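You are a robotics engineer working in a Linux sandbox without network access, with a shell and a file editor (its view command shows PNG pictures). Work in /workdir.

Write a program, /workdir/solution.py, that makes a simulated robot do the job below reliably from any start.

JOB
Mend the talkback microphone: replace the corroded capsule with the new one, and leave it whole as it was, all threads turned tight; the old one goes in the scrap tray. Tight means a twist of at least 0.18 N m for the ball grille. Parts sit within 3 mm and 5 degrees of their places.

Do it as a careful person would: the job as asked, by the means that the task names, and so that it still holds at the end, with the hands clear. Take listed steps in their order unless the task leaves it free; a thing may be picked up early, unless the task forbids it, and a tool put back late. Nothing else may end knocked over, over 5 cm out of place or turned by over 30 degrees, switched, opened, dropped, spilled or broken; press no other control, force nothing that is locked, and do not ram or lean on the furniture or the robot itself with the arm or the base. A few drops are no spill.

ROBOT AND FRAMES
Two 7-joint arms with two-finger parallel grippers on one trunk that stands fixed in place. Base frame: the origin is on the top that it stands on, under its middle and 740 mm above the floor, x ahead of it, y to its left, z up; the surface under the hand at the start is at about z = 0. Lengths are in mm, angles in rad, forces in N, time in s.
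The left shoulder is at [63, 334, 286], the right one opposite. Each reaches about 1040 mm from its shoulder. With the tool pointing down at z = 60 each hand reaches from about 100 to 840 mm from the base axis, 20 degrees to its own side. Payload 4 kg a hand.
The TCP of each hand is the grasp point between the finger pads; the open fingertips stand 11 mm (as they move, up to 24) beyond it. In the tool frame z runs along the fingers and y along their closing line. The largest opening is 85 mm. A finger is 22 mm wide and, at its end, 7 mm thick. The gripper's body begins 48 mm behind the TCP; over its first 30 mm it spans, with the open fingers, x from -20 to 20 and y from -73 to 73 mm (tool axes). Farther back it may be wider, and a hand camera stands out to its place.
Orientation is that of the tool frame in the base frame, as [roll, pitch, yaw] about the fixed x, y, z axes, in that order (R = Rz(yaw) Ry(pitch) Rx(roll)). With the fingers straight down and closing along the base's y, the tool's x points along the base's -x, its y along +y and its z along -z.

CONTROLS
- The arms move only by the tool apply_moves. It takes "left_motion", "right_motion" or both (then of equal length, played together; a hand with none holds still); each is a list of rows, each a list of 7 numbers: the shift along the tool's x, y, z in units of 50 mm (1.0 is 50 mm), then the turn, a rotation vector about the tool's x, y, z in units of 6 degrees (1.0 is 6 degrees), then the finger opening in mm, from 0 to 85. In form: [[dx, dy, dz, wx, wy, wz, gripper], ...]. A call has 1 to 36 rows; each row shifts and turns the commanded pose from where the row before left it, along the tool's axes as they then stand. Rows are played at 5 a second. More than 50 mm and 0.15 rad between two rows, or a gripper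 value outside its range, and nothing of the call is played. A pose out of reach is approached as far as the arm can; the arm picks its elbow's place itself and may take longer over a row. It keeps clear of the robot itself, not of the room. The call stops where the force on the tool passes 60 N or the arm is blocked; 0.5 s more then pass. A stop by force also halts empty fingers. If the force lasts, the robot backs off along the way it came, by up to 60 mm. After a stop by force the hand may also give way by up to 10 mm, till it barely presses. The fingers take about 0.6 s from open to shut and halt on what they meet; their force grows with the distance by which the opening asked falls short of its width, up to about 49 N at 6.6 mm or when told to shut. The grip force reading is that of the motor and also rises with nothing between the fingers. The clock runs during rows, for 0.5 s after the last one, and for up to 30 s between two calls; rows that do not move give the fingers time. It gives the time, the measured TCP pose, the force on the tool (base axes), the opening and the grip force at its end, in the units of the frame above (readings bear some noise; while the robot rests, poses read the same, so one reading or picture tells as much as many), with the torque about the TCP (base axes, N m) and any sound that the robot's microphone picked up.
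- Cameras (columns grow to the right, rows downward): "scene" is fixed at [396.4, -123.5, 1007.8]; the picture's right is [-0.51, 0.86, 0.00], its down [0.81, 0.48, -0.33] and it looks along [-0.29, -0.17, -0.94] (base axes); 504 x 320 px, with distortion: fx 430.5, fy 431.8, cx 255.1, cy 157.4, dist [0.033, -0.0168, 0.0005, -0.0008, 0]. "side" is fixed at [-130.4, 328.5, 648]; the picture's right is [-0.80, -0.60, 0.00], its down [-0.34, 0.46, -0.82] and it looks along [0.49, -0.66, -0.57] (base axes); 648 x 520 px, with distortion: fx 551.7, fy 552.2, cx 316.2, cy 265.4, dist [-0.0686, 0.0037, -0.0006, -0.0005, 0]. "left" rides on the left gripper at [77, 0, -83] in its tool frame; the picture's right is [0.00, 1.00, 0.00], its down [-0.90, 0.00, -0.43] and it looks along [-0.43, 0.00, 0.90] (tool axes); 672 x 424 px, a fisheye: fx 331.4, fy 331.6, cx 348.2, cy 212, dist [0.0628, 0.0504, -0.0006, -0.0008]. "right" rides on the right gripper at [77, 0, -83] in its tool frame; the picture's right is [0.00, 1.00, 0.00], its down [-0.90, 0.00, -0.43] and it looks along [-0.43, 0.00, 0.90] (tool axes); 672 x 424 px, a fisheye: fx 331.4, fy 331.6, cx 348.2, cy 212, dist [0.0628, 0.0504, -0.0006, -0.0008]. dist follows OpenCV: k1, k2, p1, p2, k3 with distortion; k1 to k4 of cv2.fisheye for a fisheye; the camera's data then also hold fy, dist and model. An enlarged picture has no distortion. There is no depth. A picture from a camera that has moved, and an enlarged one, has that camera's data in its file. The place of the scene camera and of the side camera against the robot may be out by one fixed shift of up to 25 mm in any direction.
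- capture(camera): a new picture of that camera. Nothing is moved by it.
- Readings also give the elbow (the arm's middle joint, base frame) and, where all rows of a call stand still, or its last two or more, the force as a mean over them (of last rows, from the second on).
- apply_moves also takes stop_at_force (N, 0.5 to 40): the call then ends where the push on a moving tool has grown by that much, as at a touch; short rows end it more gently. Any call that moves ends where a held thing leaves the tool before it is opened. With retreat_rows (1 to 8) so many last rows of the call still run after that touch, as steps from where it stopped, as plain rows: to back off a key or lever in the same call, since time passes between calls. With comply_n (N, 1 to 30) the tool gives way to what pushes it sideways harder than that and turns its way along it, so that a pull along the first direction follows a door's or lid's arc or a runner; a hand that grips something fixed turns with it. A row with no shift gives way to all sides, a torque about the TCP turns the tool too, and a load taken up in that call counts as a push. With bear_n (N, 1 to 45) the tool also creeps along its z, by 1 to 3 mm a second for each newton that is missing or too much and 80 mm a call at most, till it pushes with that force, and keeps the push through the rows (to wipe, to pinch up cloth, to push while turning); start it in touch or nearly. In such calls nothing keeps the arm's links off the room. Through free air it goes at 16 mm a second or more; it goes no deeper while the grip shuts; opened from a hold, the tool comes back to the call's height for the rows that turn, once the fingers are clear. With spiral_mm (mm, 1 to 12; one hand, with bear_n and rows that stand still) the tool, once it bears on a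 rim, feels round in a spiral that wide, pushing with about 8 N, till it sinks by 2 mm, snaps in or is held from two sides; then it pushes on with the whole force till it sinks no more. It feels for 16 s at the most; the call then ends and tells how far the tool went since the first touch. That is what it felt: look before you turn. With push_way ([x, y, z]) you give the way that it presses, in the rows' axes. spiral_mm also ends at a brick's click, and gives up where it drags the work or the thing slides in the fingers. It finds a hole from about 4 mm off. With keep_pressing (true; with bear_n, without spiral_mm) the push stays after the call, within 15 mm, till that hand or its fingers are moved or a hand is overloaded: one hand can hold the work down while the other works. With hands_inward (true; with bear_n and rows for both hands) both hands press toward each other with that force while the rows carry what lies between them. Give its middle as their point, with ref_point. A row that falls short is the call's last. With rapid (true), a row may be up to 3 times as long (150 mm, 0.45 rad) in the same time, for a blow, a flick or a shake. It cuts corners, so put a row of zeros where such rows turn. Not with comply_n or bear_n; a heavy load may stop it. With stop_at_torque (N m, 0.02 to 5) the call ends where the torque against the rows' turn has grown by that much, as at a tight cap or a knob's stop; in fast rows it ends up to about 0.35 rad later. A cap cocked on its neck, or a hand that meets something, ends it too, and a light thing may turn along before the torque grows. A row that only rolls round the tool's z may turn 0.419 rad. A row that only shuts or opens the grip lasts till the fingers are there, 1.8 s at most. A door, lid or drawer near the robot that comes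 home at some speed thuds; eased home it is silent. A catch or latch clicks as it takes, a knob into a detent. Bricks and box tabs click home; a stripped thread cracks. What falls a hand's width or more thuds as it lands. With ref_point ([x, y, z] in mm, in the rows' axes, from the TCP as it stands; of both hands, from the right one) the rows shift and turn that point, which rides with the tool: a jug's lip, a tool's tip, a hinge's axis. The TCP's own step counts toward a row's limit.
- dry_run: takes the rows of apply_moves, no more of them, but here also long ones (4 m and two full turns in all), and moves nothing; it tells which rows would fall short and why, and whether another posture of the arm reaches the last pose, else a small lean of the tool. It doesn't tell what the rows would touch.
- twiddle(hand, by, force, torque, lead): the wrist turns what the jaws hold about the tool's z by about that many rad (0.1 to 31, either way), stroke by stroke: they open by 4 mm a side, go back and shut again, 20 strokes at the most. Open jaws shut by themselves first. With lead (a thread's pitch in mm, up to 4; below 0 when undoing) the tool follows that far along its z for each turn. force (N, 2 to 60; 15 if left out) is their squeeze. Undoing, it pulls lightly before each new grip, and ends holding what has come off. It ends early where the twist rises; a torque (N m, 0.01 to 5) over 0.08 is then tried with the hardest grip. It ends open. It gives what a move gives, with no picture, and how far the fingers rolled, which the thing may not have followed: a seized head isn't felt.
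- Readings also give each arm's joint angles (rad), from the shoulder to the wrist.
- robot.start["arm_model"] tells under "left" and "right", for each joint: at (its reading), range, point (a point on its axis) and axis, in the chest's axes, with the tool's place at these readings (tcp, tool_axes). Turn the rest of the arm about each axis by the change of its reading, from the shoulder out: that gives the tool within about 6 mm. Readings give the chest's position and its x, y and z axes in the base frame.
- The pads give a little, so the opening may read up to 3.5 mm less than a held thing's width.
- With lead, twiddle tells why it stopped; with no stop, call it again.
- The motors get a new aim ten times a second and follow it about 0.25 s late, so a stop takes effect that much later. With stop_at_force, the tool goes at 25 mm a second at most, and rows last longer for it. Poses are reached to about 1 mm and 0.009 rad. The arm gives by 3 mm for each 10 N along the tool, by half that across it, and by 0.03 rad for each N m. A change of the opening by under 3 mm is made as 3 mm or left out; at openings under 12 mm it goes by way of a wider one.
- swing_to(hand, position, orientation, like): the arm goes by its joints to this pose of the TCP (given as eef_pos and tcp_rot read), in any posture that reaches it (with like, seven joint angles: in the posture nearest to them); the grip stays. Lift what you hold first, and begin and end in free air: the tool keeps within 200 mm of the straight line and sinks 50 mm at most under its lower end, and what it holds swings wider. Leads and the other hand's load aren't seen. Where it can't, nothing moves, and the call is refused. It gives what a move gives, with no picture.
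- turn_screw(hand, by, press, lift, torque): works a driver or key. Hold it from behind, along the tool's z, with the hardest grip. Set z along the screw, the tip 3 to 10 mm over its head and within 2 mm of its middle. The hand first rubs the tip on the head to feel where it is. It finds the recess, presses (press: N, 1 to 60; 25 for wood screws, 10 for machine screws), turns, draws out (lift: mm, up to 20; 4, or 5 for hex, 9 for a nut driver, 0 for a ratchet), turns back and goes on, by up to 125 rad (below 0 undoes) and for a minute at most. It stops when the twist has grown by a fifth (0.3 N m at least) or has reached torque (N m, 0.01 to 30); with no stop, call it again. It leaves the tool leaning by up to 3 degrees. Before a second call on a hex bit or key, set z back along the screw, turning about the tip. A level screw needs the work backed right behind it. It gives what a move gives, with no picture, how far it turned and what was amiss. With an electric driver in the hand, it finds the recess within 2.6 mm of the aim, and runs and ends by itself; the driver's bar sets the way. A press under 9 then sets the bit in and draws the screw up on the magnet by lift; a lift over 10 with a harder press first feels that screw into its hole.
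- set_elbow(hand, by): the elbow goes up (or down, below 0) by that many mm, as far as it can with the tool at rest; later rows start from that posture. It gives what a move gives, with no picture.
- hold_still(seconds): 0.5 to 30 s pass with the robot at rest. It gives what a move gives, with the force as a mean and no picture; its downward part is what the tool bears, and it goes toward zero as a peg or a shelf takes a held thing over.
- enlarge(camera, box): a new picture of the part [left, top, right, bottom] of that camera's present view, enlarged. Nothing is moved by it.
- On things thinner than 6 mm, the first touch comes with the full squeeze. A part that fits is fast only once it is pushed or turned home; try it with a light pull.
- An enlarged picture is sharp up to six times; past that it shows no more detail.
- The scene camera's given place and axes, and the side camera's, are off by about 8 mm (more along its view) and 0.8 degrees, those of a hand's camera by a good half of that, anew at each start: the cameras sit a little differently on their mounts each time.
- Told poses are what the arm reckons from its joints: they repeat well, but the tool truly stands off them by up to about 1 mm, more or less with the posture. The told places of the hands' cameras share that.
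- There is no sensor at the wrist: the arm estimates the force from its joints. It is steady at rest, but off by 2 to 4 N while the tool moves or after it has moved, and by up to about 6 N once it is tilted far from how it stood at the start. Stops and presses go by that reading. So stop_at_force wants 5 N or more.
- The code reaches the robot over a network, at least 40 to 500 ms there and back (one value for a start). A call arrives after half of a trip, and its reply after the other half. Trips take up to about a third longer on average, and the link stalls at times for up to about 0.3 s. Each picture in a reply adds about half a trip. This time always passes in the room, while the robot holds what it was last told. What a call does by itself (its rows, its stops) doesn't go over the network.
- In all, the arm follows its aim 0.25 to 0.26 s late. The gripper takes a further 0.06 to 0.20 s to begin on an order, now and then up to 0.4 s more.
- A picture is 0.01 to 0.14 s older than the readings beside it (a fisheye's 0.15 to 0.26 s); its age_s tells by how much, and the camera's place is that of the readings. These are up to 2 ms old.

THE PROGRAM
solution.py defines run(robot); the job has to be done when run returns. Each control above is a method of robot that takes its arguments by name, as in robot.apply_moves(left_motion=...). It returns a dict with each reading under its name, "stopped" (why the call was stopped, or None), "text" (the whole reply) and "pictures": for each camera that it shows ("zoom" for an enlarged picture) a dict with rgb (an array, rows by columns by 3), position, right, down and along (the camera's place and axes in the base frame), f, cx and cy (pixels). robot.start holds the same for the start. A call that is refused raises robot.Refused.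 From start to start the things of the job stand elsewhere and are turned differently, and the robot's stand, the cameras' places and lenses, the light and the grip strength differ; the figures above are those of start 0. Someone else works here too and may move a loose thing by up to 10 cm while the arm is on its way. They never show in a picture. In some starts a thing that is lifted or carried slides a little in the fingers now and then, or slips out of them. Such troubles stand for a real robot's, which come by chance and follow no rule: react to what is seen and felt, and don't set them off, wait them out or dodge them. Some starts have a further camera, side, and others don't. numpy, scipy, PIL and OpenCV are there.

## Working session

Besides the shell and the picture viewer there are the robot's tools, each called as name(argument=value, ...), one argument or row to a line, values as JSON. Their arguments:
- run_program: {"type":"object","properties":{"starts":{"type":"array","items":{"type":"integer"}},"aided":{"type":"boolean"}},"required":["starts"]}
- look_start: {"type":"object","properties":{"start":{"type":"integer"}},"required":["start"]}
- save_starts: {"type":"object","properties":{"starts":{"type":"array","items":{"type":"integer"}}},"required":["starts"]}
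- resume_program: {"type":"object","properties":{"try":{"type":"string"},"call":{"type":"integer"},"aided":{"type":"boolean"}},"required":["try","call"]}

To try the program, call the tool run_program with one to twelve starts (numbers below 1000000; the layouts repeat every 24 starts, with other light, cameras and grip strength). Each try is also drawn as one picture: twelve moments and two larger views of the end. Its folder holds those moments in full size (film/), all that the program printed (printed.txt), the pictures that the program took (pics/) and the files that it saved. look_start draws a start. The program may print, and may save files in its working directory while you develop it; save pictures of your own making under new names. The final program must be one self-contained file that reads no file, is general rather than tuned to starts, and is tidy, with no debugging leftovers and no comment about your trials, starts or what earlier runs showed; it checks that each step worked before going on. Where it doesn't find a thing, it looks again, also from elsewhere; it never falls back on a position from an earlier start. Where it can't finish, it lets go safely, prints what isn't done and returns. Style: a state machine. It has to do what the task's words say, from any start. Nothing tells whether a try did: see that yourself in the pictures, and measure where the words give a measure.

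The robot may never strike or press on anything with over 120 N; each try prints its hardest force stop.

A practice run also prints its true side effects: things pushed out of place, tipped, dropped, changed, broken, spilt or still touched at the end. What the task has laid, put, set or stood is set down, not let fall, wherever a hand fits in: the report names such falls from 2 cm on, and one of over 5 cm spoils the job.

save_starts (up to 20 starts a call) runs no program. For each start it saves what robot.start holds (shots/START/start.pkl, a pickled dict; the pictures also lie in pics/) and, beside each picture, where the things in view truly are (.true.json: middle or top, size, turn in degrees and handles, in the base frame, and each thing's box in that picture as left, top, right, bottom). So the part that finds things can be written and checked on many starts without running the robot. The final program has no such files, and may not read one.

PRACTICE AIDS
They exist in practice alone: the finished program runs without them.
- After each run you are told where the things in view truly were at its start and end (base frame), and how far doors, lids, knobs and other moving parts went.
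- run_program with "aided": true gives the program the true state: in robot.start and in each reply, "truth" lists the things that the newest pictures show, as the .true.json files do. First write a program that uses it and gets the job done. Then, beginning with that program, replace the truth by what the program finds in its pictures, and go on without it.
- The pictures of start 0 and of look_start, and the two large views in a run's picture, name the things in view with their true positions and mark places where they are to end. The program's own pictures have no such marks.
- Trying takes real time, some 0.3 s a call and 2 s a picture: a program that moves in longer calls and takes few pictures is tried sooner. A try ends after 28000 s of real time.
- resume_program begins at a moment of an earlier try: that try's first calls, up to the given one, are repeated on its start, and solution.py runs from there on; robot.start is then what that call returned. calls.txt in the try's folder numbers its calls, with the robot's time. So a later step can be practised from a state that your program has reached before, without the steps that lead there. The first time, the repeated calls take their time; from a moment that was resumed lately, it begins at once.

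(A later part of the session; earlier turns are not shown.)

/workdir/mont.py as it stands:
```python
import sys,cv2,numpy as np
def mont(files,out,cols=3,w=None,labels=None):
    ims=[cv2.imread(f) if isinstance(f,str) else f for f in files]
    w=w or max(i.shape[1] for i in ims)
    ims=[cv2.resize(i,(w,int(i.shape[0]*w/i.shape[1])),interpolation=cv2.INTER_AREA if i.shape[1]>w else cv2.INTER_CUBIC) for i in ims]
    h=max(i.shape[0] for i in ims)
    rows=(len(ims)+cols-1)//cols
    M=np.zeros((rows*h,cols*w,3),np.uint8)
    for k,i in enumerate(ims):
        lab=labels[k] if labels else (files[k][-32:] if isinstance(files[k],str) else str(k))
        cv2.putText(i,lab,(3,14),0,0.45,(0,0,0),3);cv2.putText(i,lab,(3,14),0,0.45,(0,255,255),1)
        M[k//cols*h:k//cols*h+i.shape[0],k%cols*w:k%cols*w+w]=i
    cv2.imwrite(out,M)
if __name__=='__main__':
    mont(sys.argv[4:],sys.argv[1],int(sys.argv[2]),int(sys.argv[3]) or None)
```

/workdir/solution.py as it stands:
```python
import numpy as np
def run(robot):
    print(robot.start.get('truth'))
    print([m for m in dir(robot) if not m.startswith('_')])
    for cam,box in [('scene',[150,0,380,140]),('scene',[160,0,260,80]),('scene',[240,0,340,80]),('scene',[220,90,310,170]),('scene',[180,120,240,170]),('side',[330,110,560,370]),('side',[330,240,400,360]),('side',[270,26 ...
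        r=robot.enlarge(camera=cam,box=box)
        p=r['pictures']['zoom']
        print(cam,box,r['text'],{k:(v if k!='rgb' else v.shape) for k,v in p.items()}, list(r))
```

View /workdir/v/a.png

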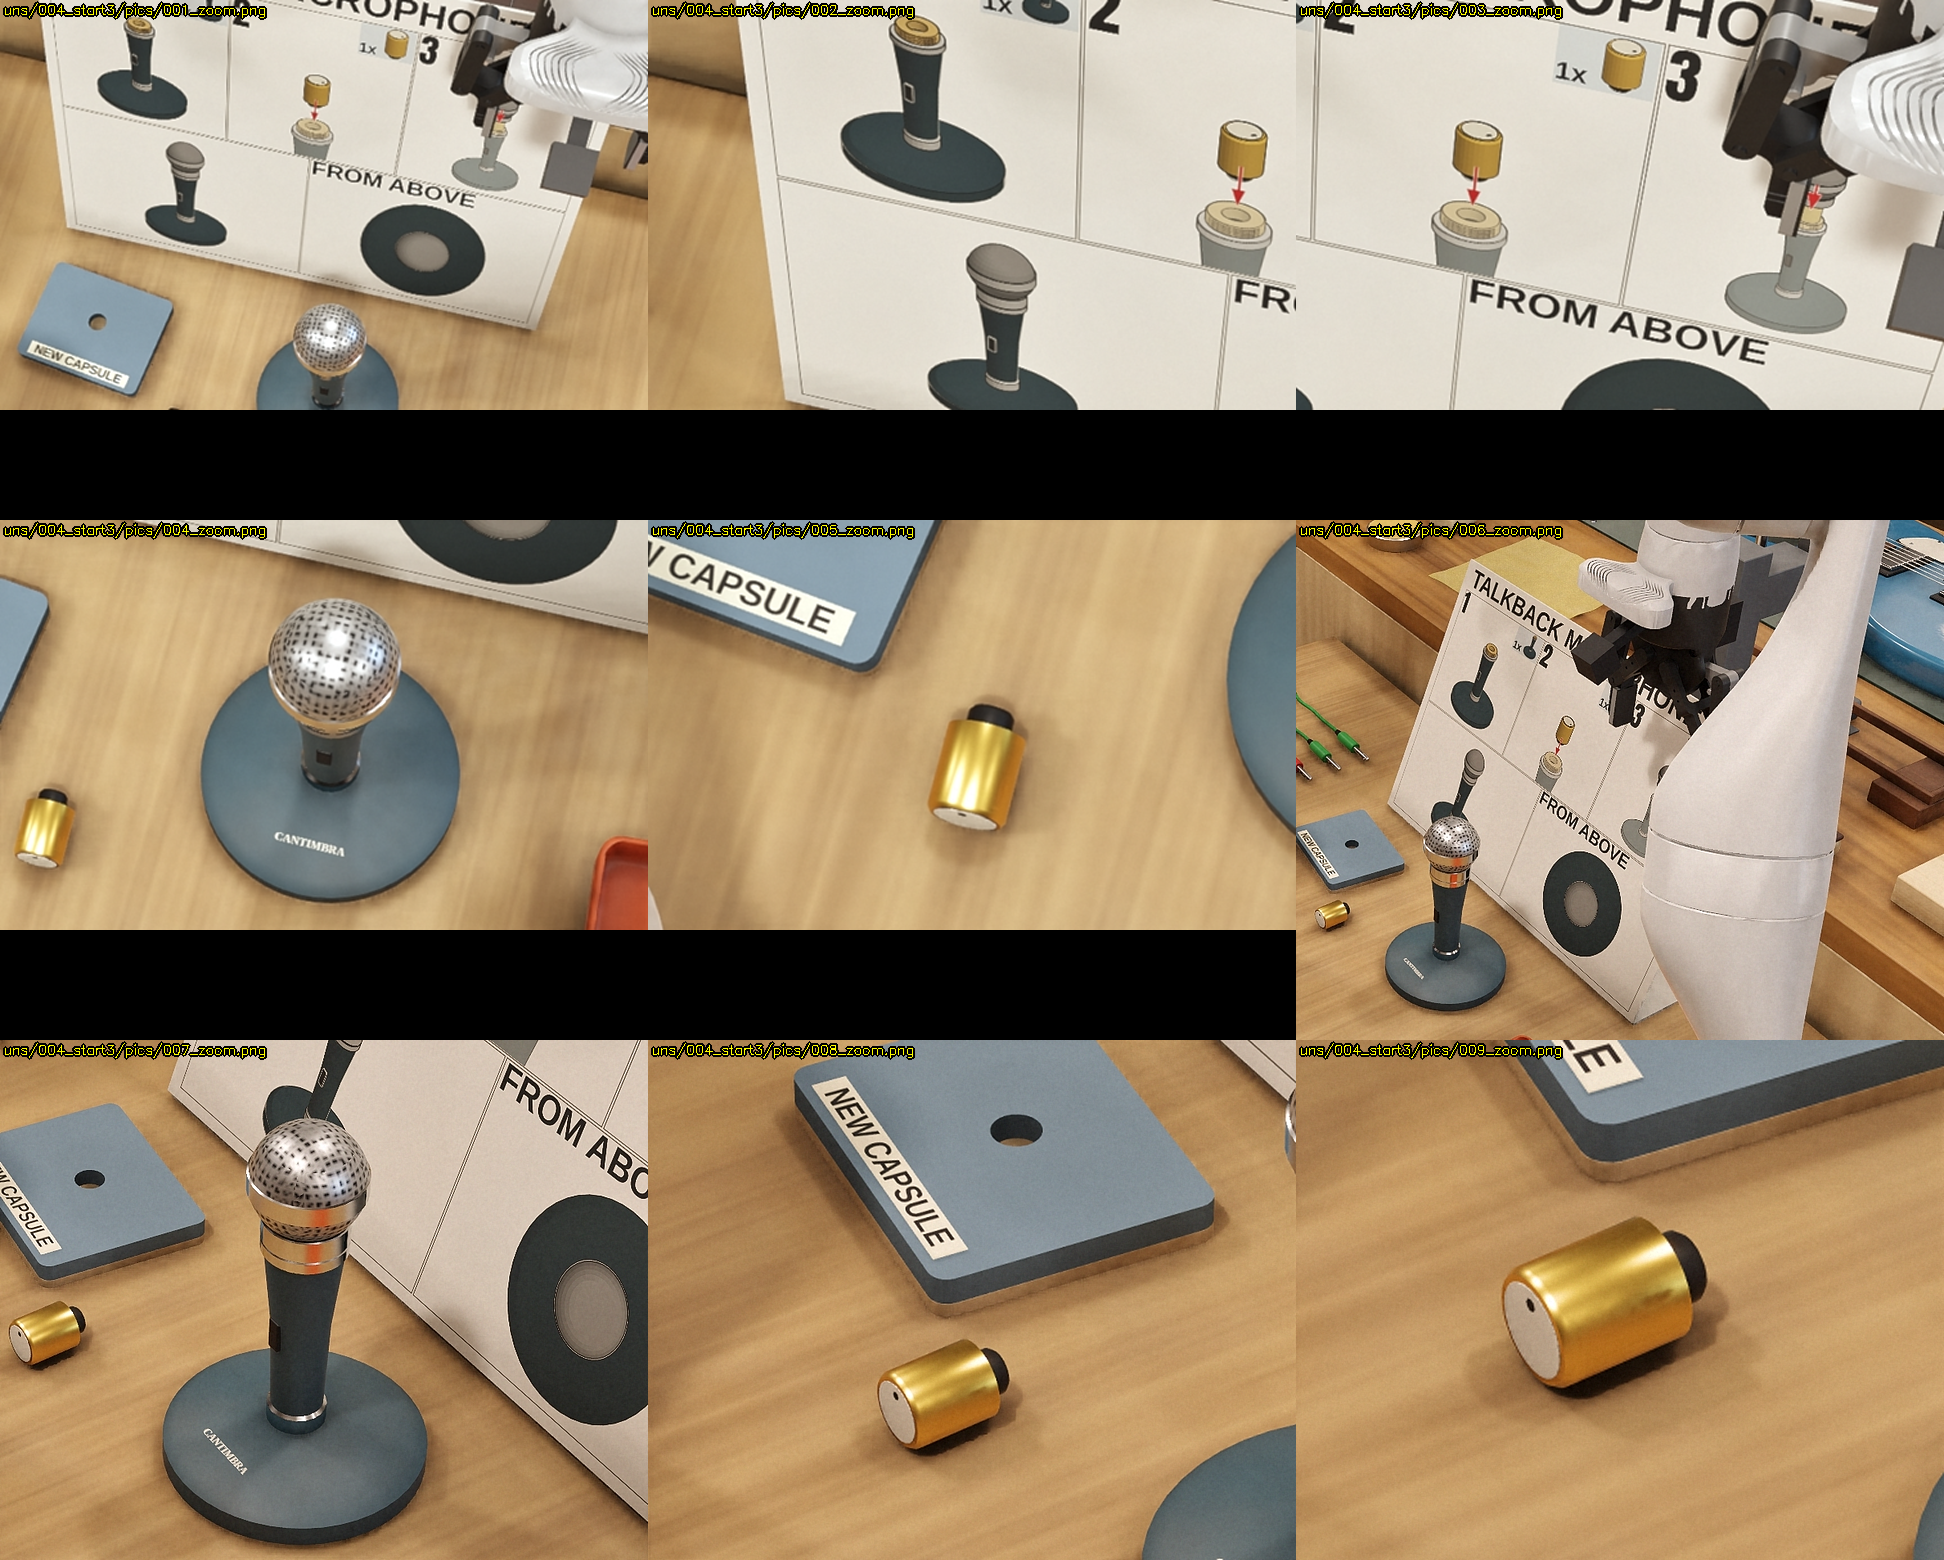

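```bash
cd /workdir; mkdir -p dev; cat > dev/xlib.py <<'E'
import numpy as np, math, cv2
from scipy.spatial.transform import Rotation as Rot
np.set_printoptions(precision=2,suppress=True,linewidth=200)
DOWN=np.array([[-1.,0,0],[0,1,0],[0,0,-1]])
def rz(a): return Rot.from_euler('z',a).as_matrix()
def ry(a): return Rot.from_euler('y',a).as_matrix()
def rx(a): return Rot.from_euler('x',a).as_matrix()
class X:
    def __init__(s,robot):
        s.r=robot; s.last=dict(robot.start); s.g={h:min(85,robot.start[h+'_gripper_width']) for h in('left','right')}; s.T={}; s.upd(robot.start)
    def upd(s,r):
        for t in r.get('truth') or []: s.T[t['name']]=t
        s.last.update(r); return r
    def pose(s,h): return np.array(s.last[h+'_eef_pos'],float),Rot.from_euler('xyz',s.last[h+'_tcp_rot']).as_matrix()
    def show(s,h,tag,r):
        L=s.last
        extra=[l for l in r['text'].split('\n') if not l.startswith(('left_','right_','chest','time_s'))]
        print(tag,'t',L['time_s'],'p',L[h+'_eef_pos'],'rot',L[h+'_tcp_rot'],'F',L[h+'_ft_force'],'T',L[h+'_torque'],'w',L[h+'_gripper_width'],'gf',L[h+'_finger_force'],'q',L[h+'_joint angles'],'stop',r['stopped'],extra,list(r.get('pictures',{})))
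    def rows(s,h,p,R=None,g=None,step=40,rstep=0.13):
        p0,R0=s.pose(h)
        if R is None: R=R0
        if g is not None: s.g[h]=g
        w=Rot.from_matrix(R0.T@R).as_rotvec(); d=np.array(p,float)-p0
        n=max(1,math.ceil(np.linalg.norm(d)/step),math.ceil(np.linalg.norm(w)/rstep))
        out=[];Rc=R0
        for i in range(n):
            out.append([*map(float,Rc.T@d/n/50),*map(float,w/n/math.radians(6)),float(s.g[h])]); Rc=Rc@Rot.from_rotvec(w/n).as_matrix()
        return out
    def move(s,h,p,R=None,g=None,step=40,rstep=0.13,tag='move',**kw):
        rows=s.rows(h,p,R,g,step,rstep)
        for i in range(0,len(rows),36):
            r=s.upd(s.r.apply_moves(**{h+'_motion':rows[i:i+36]},**kw)); s.show(h,tag,r)
            if r['stopped']: break
        return r
    def grip(s,h,g):
        s.g[h]=g
        r=s.upd(s.r.apply_moves(**{h+'_motion':[[0,0,0,0,0,0,g]]*3})); s.show(h,'grip',r); return r
    def call(s,h,name,**kw):
        r=s.upd(getattr(s.r,name)(**kw)); s.show(h,name,r); return r
    def cap(s,c): return s.upd(s.r.capture(camera=c))['pictures'][c]
    def truth(s,*names):
        for n in names: print('   TRUTH',s.T.get(n))
    def zoom(s,c,pic,P,size):
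        uv=project(pic,P); d=np.linalg.norm(np.array(P)-pic['position']); k=size/2*pic['f']/d
        H,W=pic['rgb'].shape[:2]
        box=[max(0,uv[0]-k),max(0,uv[1]-k),min(W,uv[0]+k),min(H,uv[1]+k)]
        if box[2]-box[0]<8 or box[3]-box[1]<8: return None
        return s.upd(s.r.enlarge(camera=c,box=[int(b) for b in box]))['pictures']['zoom']
def project(pic,P):
    v=np.array(P,float)-pic['position']; x,y,z=v@pic['right'],v@pic['down'],v@pic['along']
    k=pic.get('dist')
    if pic.get('model')=='fisheye':
        r=math.hypot(x,y)+1e-9; th=math.atan2(r,z); td=th*(1+k[0]*th**2+k[1]*th**4+k[2]*th**6+k[3]*th**8); a,b=x/r*td,y/r*td
    else:
        a,b=x/z,y/z
        if k is not None:
            r2=a*a+b*b; f=1+k[0]*r2+k[1]*r2*r2; a,b=a*f,b*f
    return np.array([pic['f']*a+pic['cx'],pic.get('fy',pic['f'])*b+pic['cy']])
E
cat > dev/e1.py <<'E'
def run(robot):
    x=X(robot); h='left'
    c=np.array(x.T['ball grille']['centre']); side=robot.start['pictures']['side']
    x.move(h,[c[0],c[1],330],DOWN)
    x.move(h,[c[0],c[1],230],DOWN)
    p=x.cap(h); x.zoom(h,p,c,90)
    x.move(h,[c[0],c[1],165],DOWN,step=20)
    x.move(h,[c[0],c[1],165],DOWN,step=20)
    x.zoom('side',side,c,200)
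    for i in range(6):
        r=x.call(h,'twiddle',hand=h,by=-3.14,force=25,lead=-1.5)
        x.zoom('side',side,c-[0,0,50],220); x.truth('ball grille','talkback microphone')
        if x.last[h+'_gripper_width']<54: break
    x.g[h]=45
    x.move(h,[c[0],c[1],260],DOWN,step=10)
    x.cap(h)
    x.zoom('side',side,c,120); x.truth('ball grille','talkback microphone','corroded capsule')
    print(x.T.keys())
E
cat dev/xlib.py dev/e1.py > solution.py
```

```text
(no output)
```

run_program(
  starts=[3],
  aided=true,
)

```text
start 3: the program ran to its end; ended at 146 s after 22 calls; force stops 0; side effects: mr grille is still touched; picture: runs/005_start3/film.png
truly, at the start (base frame, mm): new capsule middle [197.0, 270.0, 12.0], turned 2.0 degrees; ball grille middle [255.0, 150.0, 156.0], turned -90.0 degrees; scrap top [210.0, -46.0, 4.0], turned -85.0 degrees; microphone leaflet middle [430.0, 204.0, 143.0], turned -89.0 degrees; guitar neck middle [565.0, 200.0, 133.0], turned 90.0 degrees; talkback microphone middle [255.0, 150.0, 68.0], turned -90.0 degrees; scrap tray middle [210.0, -46.0, 13.0], turned -85.0 degrees; green patch plug middle [380.0, 535.0, 7.0], turned -178.0 degrees; green patch plug middle [340.0, 535.0, 7.0], turned -178.0 degrees; red patch plug middle [300.0, 535.0, 7.0], turned -178.0 degrees; red patch plug middle [260.0, 535.0, 7.0], turned -178.0 degrees; maple block middle [660.0, -140.0, 135.0], turned 90.0 degrees; green patch lead middle [361.0, 659.0, 3.0]; capsule board middle [267.0, 358.0, 7.0], turned -97.0 degrees; fret press ram middle [731.0, 200.0, 271.0], slid to 0.0 (shut 0.0, open 25.0); red patch lead middle [281.0, 659.0, 3.0]
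truly, at the end (base frame, mm): new capsule middle [197.0, 270.0, 12.0], turned 2.0 degrees; ball grille middle [256.0, 151.0, 248.0], turned -88.0 degrees; corroded capsule middle [255.0, 150.0, 146.0], turned -90.0 degrees; scrap top [210.0, -46.0, 4.0], turned -85.0 degrees; talkback microphone middle [255.0, 150.0, 68.0], turned -90.0 degrees; microphone leaflet middle [430.0, 204.0, 143.0], turned -89.0 degrees; guitar neck middle [565.0, 200.0, 133.0], turned 90.0 degrees; scrap tray middle [210.0, -46.0, 13.0], turned -85.0 degrees; capsule board middle [267.0, 358.0, 7.0], turned -97.0 degrees; maple block middle [660.0, -140.0, 135.0], turned 90.0 degrees; fret press ram middle [731.0, 200.0, 271.0], slid to 0.0 (shut 0.0, open 25.0); blue patch plug middle [380.0, -236.0, 7.0], turned 2.0 degrees; blue patch plug middle [340.0, -236.0, 7.0], turned 2.0 degrees; purple patch plug middle [420.0, -236.0, 7.0], turned 2.0 degrees; yellow patch plug middle [300.0, -236.0, 7.0], turned 2.0 degrees; purple patch plug middle [460.0, -236.0, 7.0], turned 2.0 degrees
truly, parts that move: fret press ram slides from 0 (shut) to 25 (open) mm: 0 at the start, 0 to 0 on the way, 0 at the end
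, 'centre': [255.0, 150.0, 158.0], 'size': [53.0, 53.0, 56.0], 'yaw': -88.0, 'tilt': 0, 'foot_top_z': [130.0, 186.0]}
   TRUTH {'name': 'talkback microphone', 'centre': [255.0, 150.0, 68.0], 'size': [120.0, 120.0, 136.0], 'yaw': -90.0, 'tilt': 0, 'foot_top_z': [0.0, 136.0]}
twiddle t 122.7 p [256.7, 149.2, 170.9] rot [-3.141, 0.005, -3.133] F [-0.9, 2.0, 0.0] T [-0.24, -0.11, 0.17] w 64.7 gf 0.0 q [-1.452, -1.096, -1.098, 2.232, -0.918, 1.606, -2.478] stop None ['fingers rolled: -3.142', 'strokes: 2'] []
   TRUTH {'name': 'ball grille', 'centre': [255.0, 150.0, 159.0], 'size': [53.0, 53.0, 56.0], 'yaw': 92.0, 'tilt': 0, 'foot_top_z': [131.0, 187.0]}
   TRUTH {'name': 'talkback microphone', 'centre': [255.0, 150.0, 68.0], 'size': [120.0, 120.0, 136.0], 'yaw': -90.0, 'tilt': 0, 'foot_top_z': [0.0, 136.0]}
twiddle t 142.3 p [255.1, 149.4, 176.8] rot [-3.14, -0.002, -3.127] F [0.5, -0.5, -2.9] T [0.01, 0.06, 0.17] w 52.4 gf 52.7 q [-1.456, -1.098, -1.077, 2.222, -0.904, 1.634, -2.478] stop it has come off its thread and is still held ['fingers rolled: -3.142', 'strokes: 2', 'stopped: it has come off its thread and is still held'] []
   TRUTH {'name': 'ball grille', 'centre': [256.0, 150.0, 165.0], 'size': [53.0, 53.0, 56.0], 'yaw': -88.0, 'tilt': 0, 'foot_top_z': [137.0, 193.0]}
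   TRUTH {'name': 'talkback microphone', 'centre': [255.0, 150.0, 68.0], 'size': [120.0, 120.0, 136.0], 'yaw': -90.0, 'tilt': 0, 'foot_top_z': [0.0, 136.0]}
move t 145.3 p [254.9, 149.8, 260.2] rot [-3.14, 0.0, -3.136] F [2.2, 1.0, -0.7] T [-0.1, 0.33, -0.01] w 52.4 gf 53.0 q [-1.41, -0.984, -0.934, 2.042, -0.752, 1.765, -2.557] stop None ["left joints allow a turn about the tool's z of: [6.283, -0.698]"] []
   TRUTH {'name': 'ball grille', 'centre': [256.0, 151.0, 248.0], 'size': [53.0, 53.0, 56.0], 'yaw': -88.0, 'tilt': 0, 'foot_top_z': [220.0, 276.0]}
   TRUTH {'name': 'talkback microphone', 'centre': [255.0, 150.0, 68.0], 'size': [120.0, 120.0, 136.0], 'yaw': -90.0, 'tilt': 0, 'foot_top_z': [0.0, 136.0]}
   TRUTH {'name': 'corroded capsule', 'centre': [255.0, 150.0, 146.0], 'size': [23.0, 23.0, 33.0], 'yaw': -90.0, 'tilt': 0, 'foot_top_z': [129.0, 162.0]}
dict_keys(['new capsule', 'ball grille', 'scrap', 'microphone leaflet', 'guitar neck', 'talkback microphone', 'scrap tray', 'green patch plug', 'red patch plug', 'maple block', 'green patch lead', 'capsule board', 'fret press ram', 'red patch lead', 'blue patch plug', 'purple patch plug', 'yellow patch plug', 'corroded capsule'])
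```

```bash
cd /workdir; R=runs/005_start3; cat $R/printed.txt | cut -c1-420; ls $R/pics; python3 mont.py v/a.png 3 648 $(ls $R/pics/*.png | grep -v 000_)
```

```text
move t 3.5 p [255.6, 149.2, 329.5] rot [3.14, 0.002, -3.14] F [0.1, 1.7, -0.3] T [-0.28, 0.0, 0.15] w 85.2 gf 0.0 q [-1.075, -0.576, -1.059, 1.855, -0.492, 1.59, -3.06] stop None ["left joints allow a turn about the tool's z of: [6.283, -0.524]"] []
move t 4.8 p [254.9, 150.5, 229.5] rot [-3.141, -0.002, 3.141] F [1.2, 1.5, -0.6] T [-0.1, 0.07, 0.19] w 85.2 gf 0.0 q [-1.297, -0.831, -1.119, 2.11, -0.728, 1.503, -2.73] stop None ["left joints allow a turn about the tool's z of: [6.283, -0.873]"] []
move t 7.2 p [254.7, 150.0, 165.7] rot [3.14, -0.002, 3.141] F [1.1, 0.2, -0.3] T [-0.06, 0.17, 0.22] w 85.2 gf 0.0 q [-1.37, -0.897, -1.264, 2.241, -0.864, 1.368, -2.639] stop None ["left joints allow a turn about the tool's z of: [6.283, -0.873]"] []
move t 8.1 p [254.5, 148.9, 165.0] rot [-3.141, 0.0, 3.141] F [0.7, 0.6, 0.2] T [-0.16, 0.13, 0.26] w 85.2 gf 0.0 q [-1.368, -0.899, -1.265, 2.241, -0.867, 1.368, -2.641] stop None ["left joints allow a turn about the tool's z of: [6.283, -0.873]"] []
twiddle t 37.3 p [256.0, 149.2, 166.1] rot [3.138, 0.004, 3.135] F [-1.2, -1.0, 0.4] T [0.14, -0.21, 0.18] w 64.7 gf 0.0 q [-1.398, -0.981, -1.204, 2.238, -0.894, 1.457, -2.569] stop None ['fingers rolled: -3.142', 'strokes: 3'] []
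   TRUTH {'name': 'ball grille', 'centre': [255.0, 150.0, 157.0], 'size': [53.0, 53.0, 56.0], 'yaw': 91.0, 'tilt': 0, 'foot_top_z': [129.0, 185.0]}
   TRUTH {'name': 'talkback microphone', 'centre': [255.0, 150.0, 68.0], 'size': [120.0, 120.0, 136.0], 'yaw': -90.0, 'tilt': 0, 'foot_top_z': [0.0, 136.0]}
twiddle t 58.4 p [255.1, 149.3, 166.9] rot [-3.138, -0.002, -3.138] F [1.1, -0.1, -1.4] T [-0.04, 0.14, 0.06] w 64.7 gf 0.0 q [-1.424, -1.03, -1.162, 2.239, -0.908, 1.524, -2.525] stop None ['fingers rolled: -3.142', 'strokes: 2'] []
   TRUTH {'name': 'ball grille', 'centre': [255.0, 150.0, 157.0], 'size': [53.0, 53.0, 56.0], 'yaw': -89.0, 'tilt': 0, 'foot_top_z': [129.0, 185.0]}
   TRUTH {'name': 'talkback microphone', 'centre': [255.0, 150.0, 68.0], 'size': [120.0, 120.0, 136.0], 'yaw': -90.0, 'tilt': 0, 'foot_top_z': [0.0, 136.0]}
twiddle t 79.8 p [256.2, 149.5, 168.2] rot [-3.133, 0.002, -3.138] F [0.1, 1.1, 1.0] T [-0.1, -0.03, 0.09] w 64.7 gf 0.1 q [-1.44, -1.058, -1.133, 2.239, -0.916, 1.56, -2.496] stop None ['fingers rolled: -3.142', 'strokes: 2'] []
   TRUTH {'name': 'ball grille', 'centre': [255.0, 150.0, 158.0], 'size': [53.0, 53.0, 56.0], 'yaw': 91.0, 'tilt': 0, 'foot_top_z': [130.0, 186.0]}
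   TRUTH {'name': 'talkback microphone', 'centre': [255.0, 150.0, 68.0], 'size': [120.0, 120.0, 136.0], 'yaw': -90.0, 'tilt': 0, 'foot_top_z': [0.0, 136.0]}
twiddle t 101.3 p [254.8, 149.3, 169.8] rot [-3.136, 0.003, -3.133] F [1.7, 2.2, -1.7] T [-0.21, 0.11, -0.03] w 64.7 gf 0.0 q [-1.443, -1.082, -1.107, 2.239, -0.916, 1.59, -2.485] stop None ['fingers rolled: -3.142', 'strokes: 2'] []
   TRUTH {'name': 'ball grille', 'centre': [255.0, 150.0, 158.0], 'size': [53.0, 53.0, 56.0], 'yaw': -88.0, 'tilt': 0, 'foot_top_z': [130.0, 186.0]}
   TRUTH {'name': 'talkback microphone', 'centre': [255.0, 150.0, 68.0], 'size': [120.0, 120.0, 136.0], 'yaw': -90.0, 'tilt': 0, 'foot_top_z': [0.0, 136.0]}
twiddle t 122.7 p [256.7, 149.2, 170.9] rot [-3.141, 0.005, -3.133] F [-0.9, 2.0, 0.0] T [-0.24, -0.11, 0.17] w 64.7 gf 0.0 q [-1.452, -1.096, -1.098, 2.232, -0.918, 1.606, -2.478] stop None ['fingers rolled: -3.142', 'strokes: 2'] []
   TRUTH {'name': 'ball grille', 'centre': [255.0, 150.0, 159.0], 'size': [53.0, 53.0, 56.0], 'yaw': 92.0, 'tilt': 0, 'foot_top_z': [131.0, 187.0]}
   TRUTH {'name': 'talkback microphone', 'centre': [255.0, 150.0, 68.0], 'size': [120.0, 120.0, 136.0], 'yaw': -90.0, 'tilt': 0, 'foot_top_z': [0.0, 136.0]}
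twiddle t 142.3 p [255.1, 149.4, 176.8] rot [-3.14, -0.002, -3.127] F [0.5, -0.5, -2.9] T [0.01, 0.06, 0.17] w 52.4 gf 52.7 q [-1.456, -1.098, -1.077, 2.222, -0.904, 1.634, -2.478] stop it has come off its thread and is still held ['fingers rolled: -3.142', 'strokes: 2', 'stopped: it has come off its thread and is still held'] []
   TRUTH {'name': 'ball grille', 'centre': [256.0, 150.0, 165.0], 'size': [53.0, 53.0, 56.0], 'yaw': -88.0, 'tilt': 0, 'foot_top_z': [137.0, 193.0]}
   TRUTH {'name': 'talkback microphone', 'centre': [255.0, 150.0, 68.0], 'size': [120.0, 120.0, 136.0], 'yaw': -90.0, 'tilt': 0, 'foot_top_z': [0.0, 136.0]}
move t 145.3 p [254.9, 149.8, 260.2] rot [-3.14, 0.0, -3.136] F [2.2, 1.0, -0.7] T [-0.1, 0.33, -0.01] w 52.4 gf 53.0 q [-1.41, -0.984, -0.934, 2.042, -0.752, 1.765, -2.557] stop None ["left joints allow a turn about the tool's z of: [6.283, -0.698]"] []
   TRUTH {'name': 'ball grille', 'centre': [256.0, 151.0, 248.0], 'size': [53.0, 53.0, 56.0], 'yaw': -88.0, 'tilt': 0, 'foot_top_z': [220.0, 276.0]}
   TRUTH {'name': 'talkback microphone', 'centre': [255.0, 150.0, 68.0], 'size': [120.0, 120.0, 136.0], 'yaw': -90.0, 'tilt': 0, 'foot_top_z': [0.0, 136.0]}
   TRUTH {'name': 'corroded capsule', 'centre': [255.0, 150.0, 146.0], 'size': [23.0, 23.0, 33.0], 'yaw': -90.0, 'tilt': 0, 'foot_top_z': [129.0, 162.0]}
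dict_keys(['new capsule', 'ball grille', 'scrap', 'microphone leaflet', 'guitar neck', 'talkback microphone', 'scrap tray', 'green patch plug', 'red patch plug', 'maple block', 'green patch lead', 'capsule board', 'fret press ram', 'red patch lead', 'blue patch plug', 'purple patch plug', 'yellow patch plug', 'corroded capsule'])
000_left.json
000_left.png
000_right.json
000_right.png
000_scene.json
000_scene.png
000_side.json
000_side.png
003_left.json
003_left.png
005_zoom.json
005_zoom.png
008_zoom.json
008_zoom.png
011_zoom.json
011_zoom.png
014_zoom.json
014_zoom.png
017_zoom.json
017_zoom.png
020_zoom.json
020_zoom.png
023_zoom.json
023_zoom.png
026_zoom.json
026_zoom.png
028_left.json
028_left.png
029_zoom.json
029_zoom.png
```

View /workdir/v/a.png

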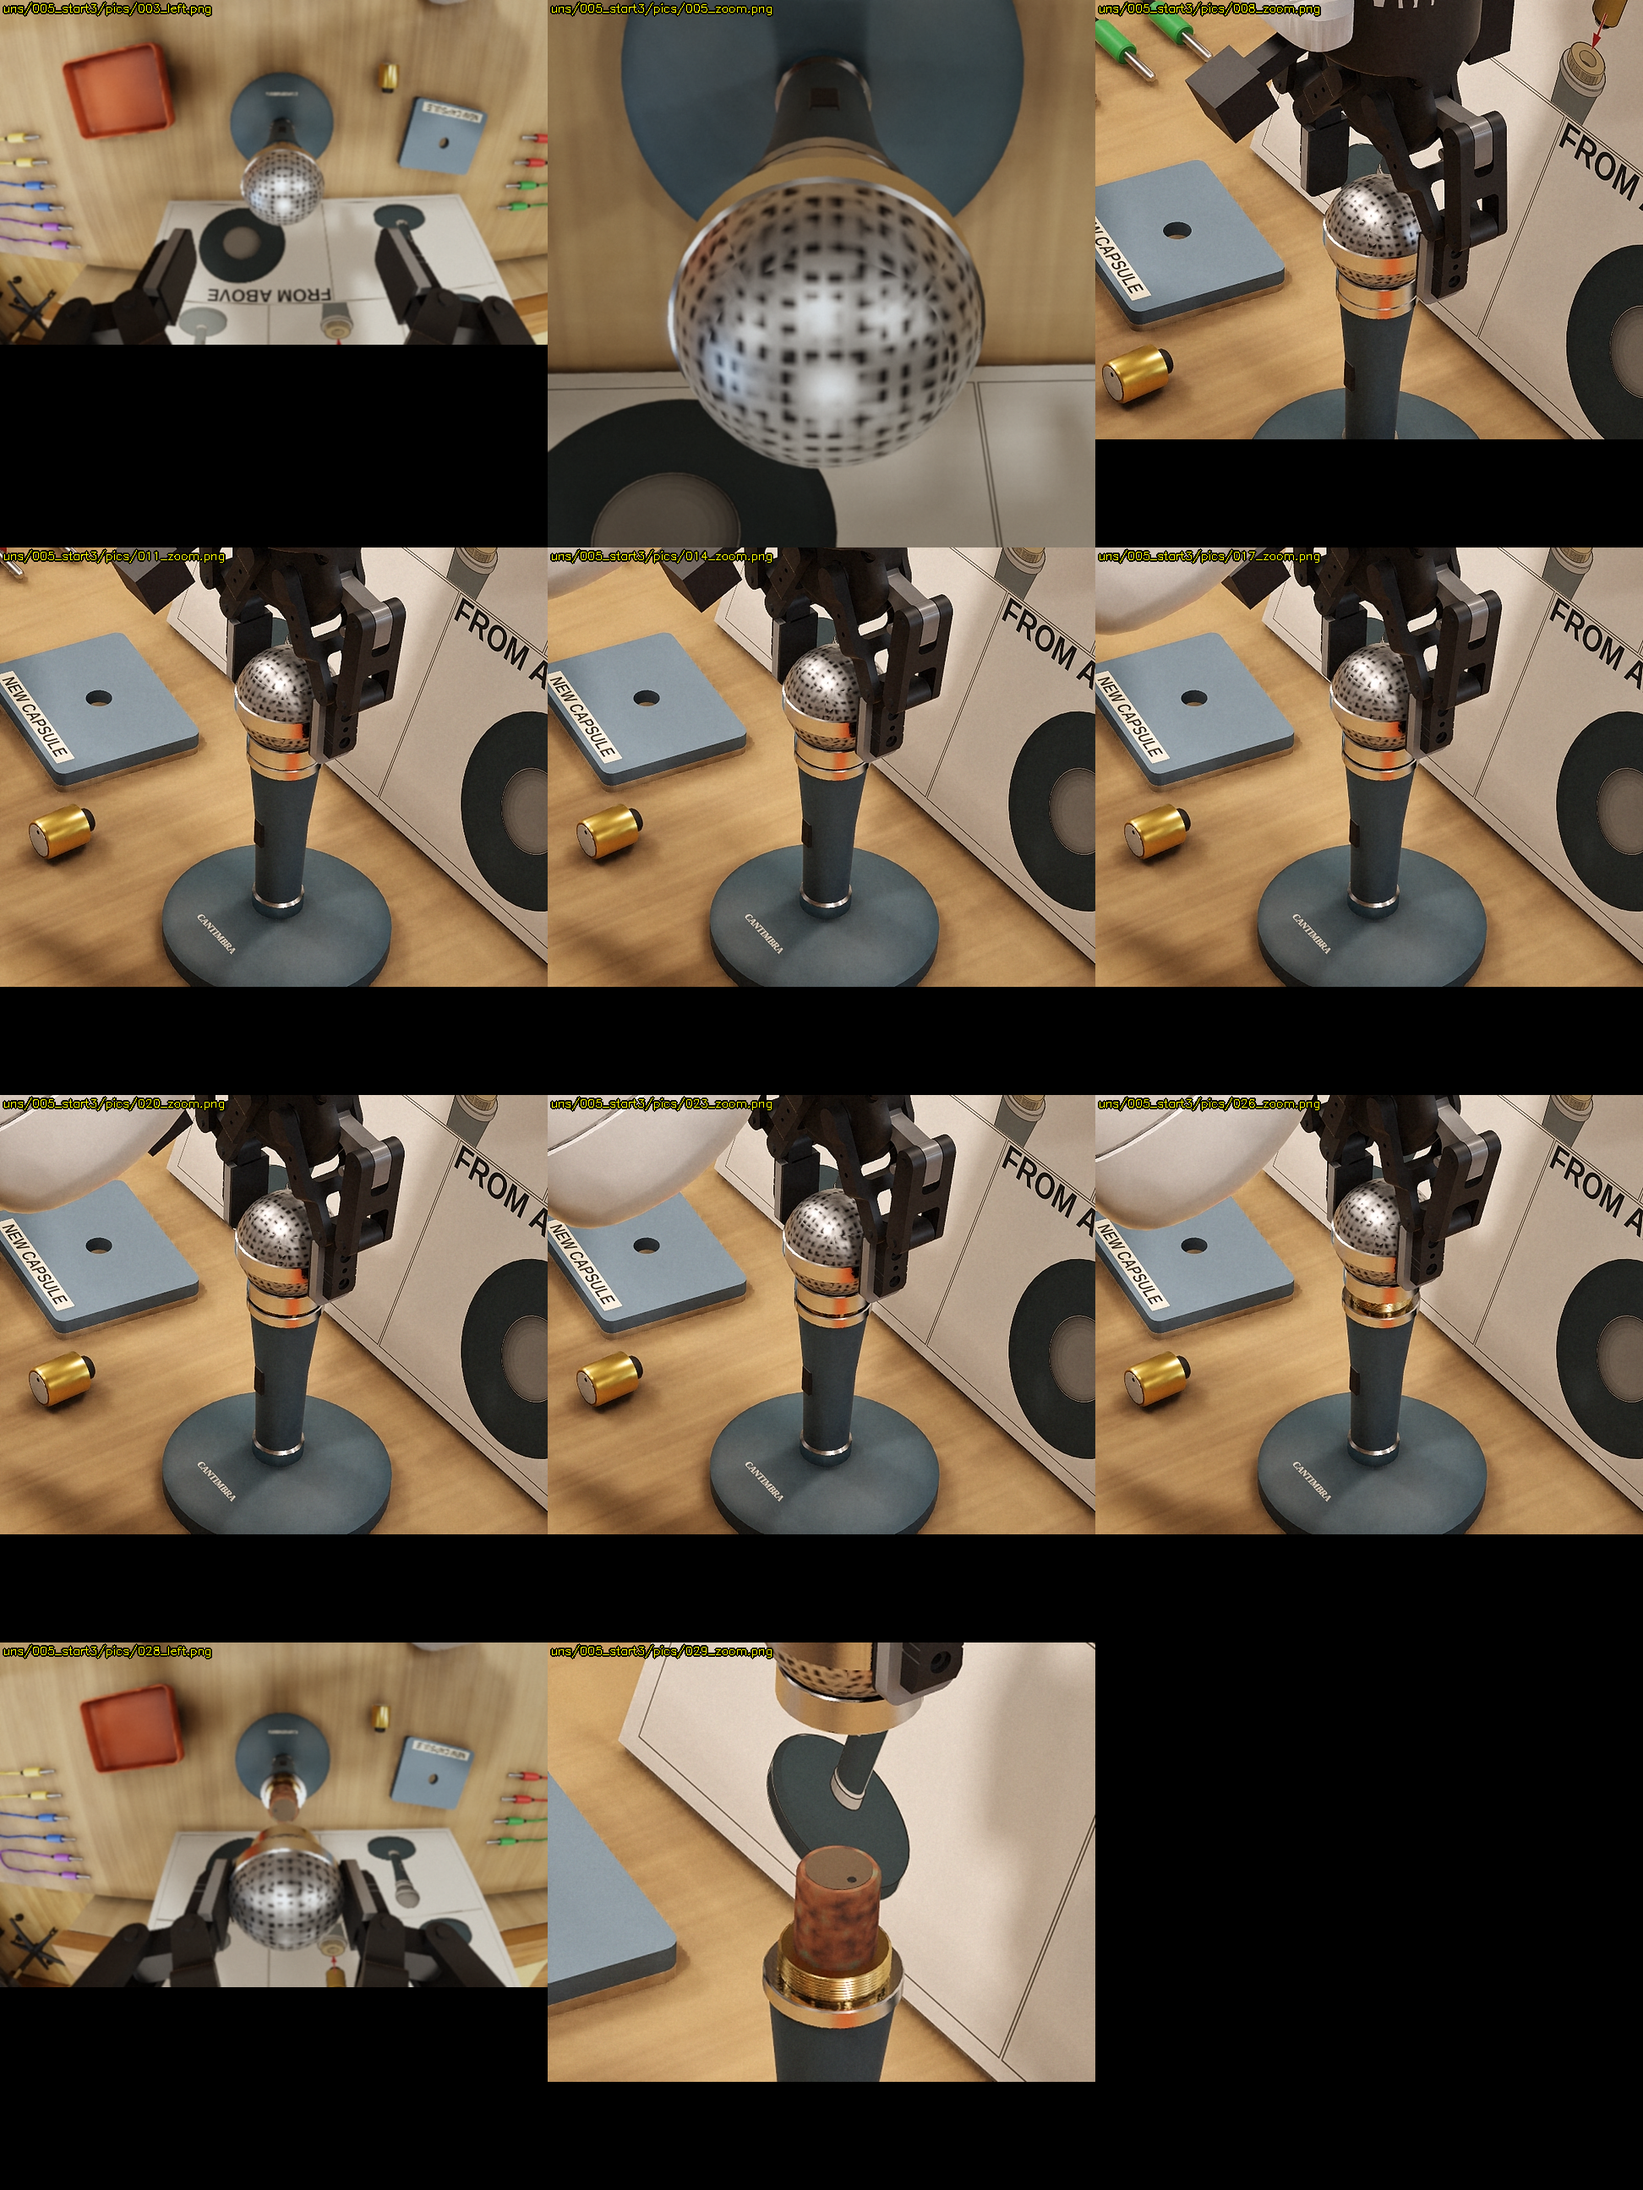

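```bash
cd /workdir; tail -4 runs/005_start3/calls.txt; cat > dev/e2.py <<'E'
def run(robot):
    x=X(robot); h='left'; x.g[h]=45
    c=np.array([255,150,150.]); side=x.cap('side')
    x.move(h,[300,520,330],DOWN)
    h='right'
    x.move(h,[c[0],c[1],330],DOWN)
    x.move(h,[c[0]+40,c[1],220],DOWN,g=50)
    p=x.cap(h); x.zoom(h,p,c,70)
    x.move(h,[c[0],c[1],200],DOWN,g=50)
    x.move(h,[c[0],c[1],163],DOWN,step=10)
    x.zoom('side',side,c,120)
    x.grip(h,10)
    x.zoom('side',side,c,120)
    for i in range(6):
        x.move(h,x.pose(h)[0]+[0,0,3],DOWN,step=1); 
        x.call(h,'hold_still',seconds=0.5)
    x.zoom('side',side,c,120); x.truth('corroded capsule','talkback microphone')
    x.move(h,[c[0]+60,c[1],215],DOWN,step=10)
    p=x.cap(h); x.zoom(h,p,[255,150,135],60);
    x.zoom('side',side,[255,150,135],70)
    x.zoom('side',side,[315,150,200],90)
    x.truth('corroded capsule','talkback microphone')
E
cat dev/xlib.py dev/e2.py > solution.py
```

```text
19 142.6 s enlarge
20 145.3 s apply_moves
21 145.6 s capture
22 145.9 s enlarge
```

resume_program(
  try="005_start3",
  call=20,
  aided=true,
)

```text
start 3: the program ran to its end; ended at 178 s after 29 calls; force stops 0; side effects: mr dead is still touched; mr grille is still touched; picture: runs/006_start3/film.png
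truly, at the start (base frame, mm): new capsule middle [197.0, 270.0, 12.0], turned 2.0 degrees; ball grille middle [255.0, 150.0, 156.0], turned -90.0 degrees; scrap top [210.0, -46.0, 4.0], turned -85.0 degrees; microphone leaflet middle [430.0, 204.0, 143.0], turned -89.0 degrees; guitar neck middle [565.0, 200.0, 133.0], turned 90.0 degrees; talkback microphone middle [255.0, 150.0, 68.0], turned -90.0 degrees; scrap tray middle [210.0, -46.0, 13.0], turned -85.0 degrees; green patch plug middle [380.0, 535.0, 7.0], turned -178.0 degrees; green patch plug middle [340.0, 535.0, 7.0], turned -178.0 degrees; red patch plug middle [300.0, 535.0, 7.0], turned -178.0 degrees; red patch plug middle [260.0, 535.0, 7.0], turned -178.0 degrees; maple block middle [660.0, -140.0, 135.0], turned 90.0 degrees; green patch lead middle [361.0, 659.0, 3.0]; capsule board middle [267.0, 358.0, 7.0], turned -97.0 degrees; fret press ram middle [731.0, 200.0, 271.0], slid to 0.0 (shut 0.0, open 25.0); red patch lead middle [281.0, 659.0, 3.0]
truly, at the end (base frame, mm): new capsule middle [197.0, 270.0, 12.0], turned 2.0 degrees; ball grille middle [303.0, 520.0, 318.0], turned -89.0 degrees; corroded capsule middle [315.0, 149.0, 199.0], turned -90.0 degrees; scrap top [210.0, -46.0, 4.0], turned -85.0 degrees; microphone leaflet middle [430.0, 204.0, 143.0], turned -89.0 degrees; talkback microphone middle [255.0, 150.0, 68.0], turned -90.0 degrees; guitar neck middle [565.0, 200.0, 133.0], turned 90.0 degrees; capsule board middle [267.0, 358.0, 7.0], turned -97.0 degrees; scrap tray middle [210.0, -46.0, 13.0], turned -85.0 degrees; red patch plug middle [300.0, 535.0, 7.0], turned -178.0 degrees; green patch plug middle [340.0, 535.0, 7.0], turned -178.0 degrees; red patch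 plug middle [260.0, 535.0, 7.0], turned -178.0 degrees; green patch plug middle [380.0, 535.0, 7.0], turned -178.0 degrees; red patch lead middle [281.0, 659.0, 3.0]; green patch lead middle [361.0, 659.0, 3.0]; fret press ram middle [731.0, 200.0, 271.0], slid to 0.0 (shut 0.0, open 25.0)
truly, parts that move: fret press ram slides from 0 (shut) to 25 (open) mm: 0 at the start, 0 to 0 on the way, 0 at the end
op None ["right joints allow a turn about the tool's z of: [5.585, -1.92]"] []
hold_still t 166.1 p [254.7, 149.5, 171.6] rot [-3.138, 0.004, 3.136] F [1.6, 0.2, -1.6] T [-0.03, 0.18, -0.21] w 22.8 gf 52.5 q [1.175, 0.611, -0.017, 1.454, 0.016, 1.077, 1.941] stop None [] []
move t 167.5 p [255.0, 149.3, 174.0] rot [3.138, -0.007, -3.136] F [0.0, -0.9, 0.4] T [0.1, -0.05, -0.12] w 22.8 gf 52.7 q [1.161, 0.607, -0.028, 1.452, 0.009, 1.082, 1.96] stop None ["right joints allow a turn about the tool's z of: [5.585, -1.92]"] []
hold_still t 168.7 p [255.0, 149.4, 174.1] rot [3.138, -0.007, -3.136] F [0.0, -0.9, 0.5] T [0.09, -0.06, -0.14] w 22.8 gf 52.6 q [1.161, 0.607, -0.026, 1.452, 0.009, 1.082, 1.96] stop None [] []
move t 170.1 p [254.8, 149.4, 177.5] rot [3.136, 0.001, 3.138] F [-0.9, 0.8, -0.4] T [-0.15, -0.06, -0.18] w 22.8 gf 52.4 q [1.168, 0.6, -0.023, 1.454, 0.014, 1.082, 1.946] stop None ["right joints allow a turn about the tool's z of: [5.585, -1.92]"] []
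hold_still t 171.4 p [254.8, 149.5, 177.4] rot [3.136, 0.0, 3.138] F [-0.8, 0.8, -0.4] T [-0.15, -0.05, -0.19] w 22.8 gf 53.2 q [1.168, 0.6, -0.023, 1.454, 0.014, 1.082, 1.946] stop None [] []
move t 172.8 p [254.8, 149.4, 180.3] rot [-3.138, 0.003, -3.136] F [-0.1, 0.7, -1.1] T [-0.07, -0.02, -0.11] w 22.8 gf 52.8 q [1.171, 0.602, -0.023, 1.44, 0.019, 1.101, 1.95] stop None ["right joints allow a turn about the tool's z of: [5.585, -1.92]"] []
hold_still t 174.0 p [254.8, 149.4, 180.3] rot [-3.138, 0.003, -3.136] F [-0.2, 0.5, -1.3] T [-0.06, -0.03, -0.11] w 22.8 gf 53.1 q [1.169, 0.602, -0.023, 1.44, 0.019, 1.101, 1.95] stop None [] []
   TRUTH {'name': 'corroded capsule', 'centre': [255.0, 149.0, 164.0], 'size': [23.0, 23.0, 33.0], 'yaw': -90.0, 'tilt': 0, 'foot_top_z': [148.0, 181.0]}
   TRUTH {'name': 'talkback microphone', 'centre': [255.0, 150.0, 68.0], 'size': [120.0, 120.0, 136.0], 'yaw': -90.0, 'tilt': 0, 'foot_top_z': [0.0, 136.0]}
move t 176.6 p [314.8, 149.5, 214.5] rot [-3.138, 0.002, 3.138] F [1.0, -0.5, 0.9] T [0.08, 0.18, -0.03] w 22.8 gf 52.8 q [1.065, 0.628, -0.03, 1.276, 0.021, 1.241, 2.044] stop None ["right joints allow a turn about the tool's z of: [5.76, -1.571]"] []
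   TRUTH {'name': 'corroded capsule', 'centre': [315.0, 149.0, 199.0], 'size': [23.0, 23.0, 33.0], 'yaw': -90.0, 'tilt': 0, 'foot_top_z': [182.0, 215.0]}
   TRUTH {'name': 'talkback microphone', 'centre': [255.0, 150.0, 68.0], 'size': [120.0, 120.0, 136.0], 'yaw': -90.0, 'tilt': 0, 'foot_top_z': [0.0, 136.0]}
```

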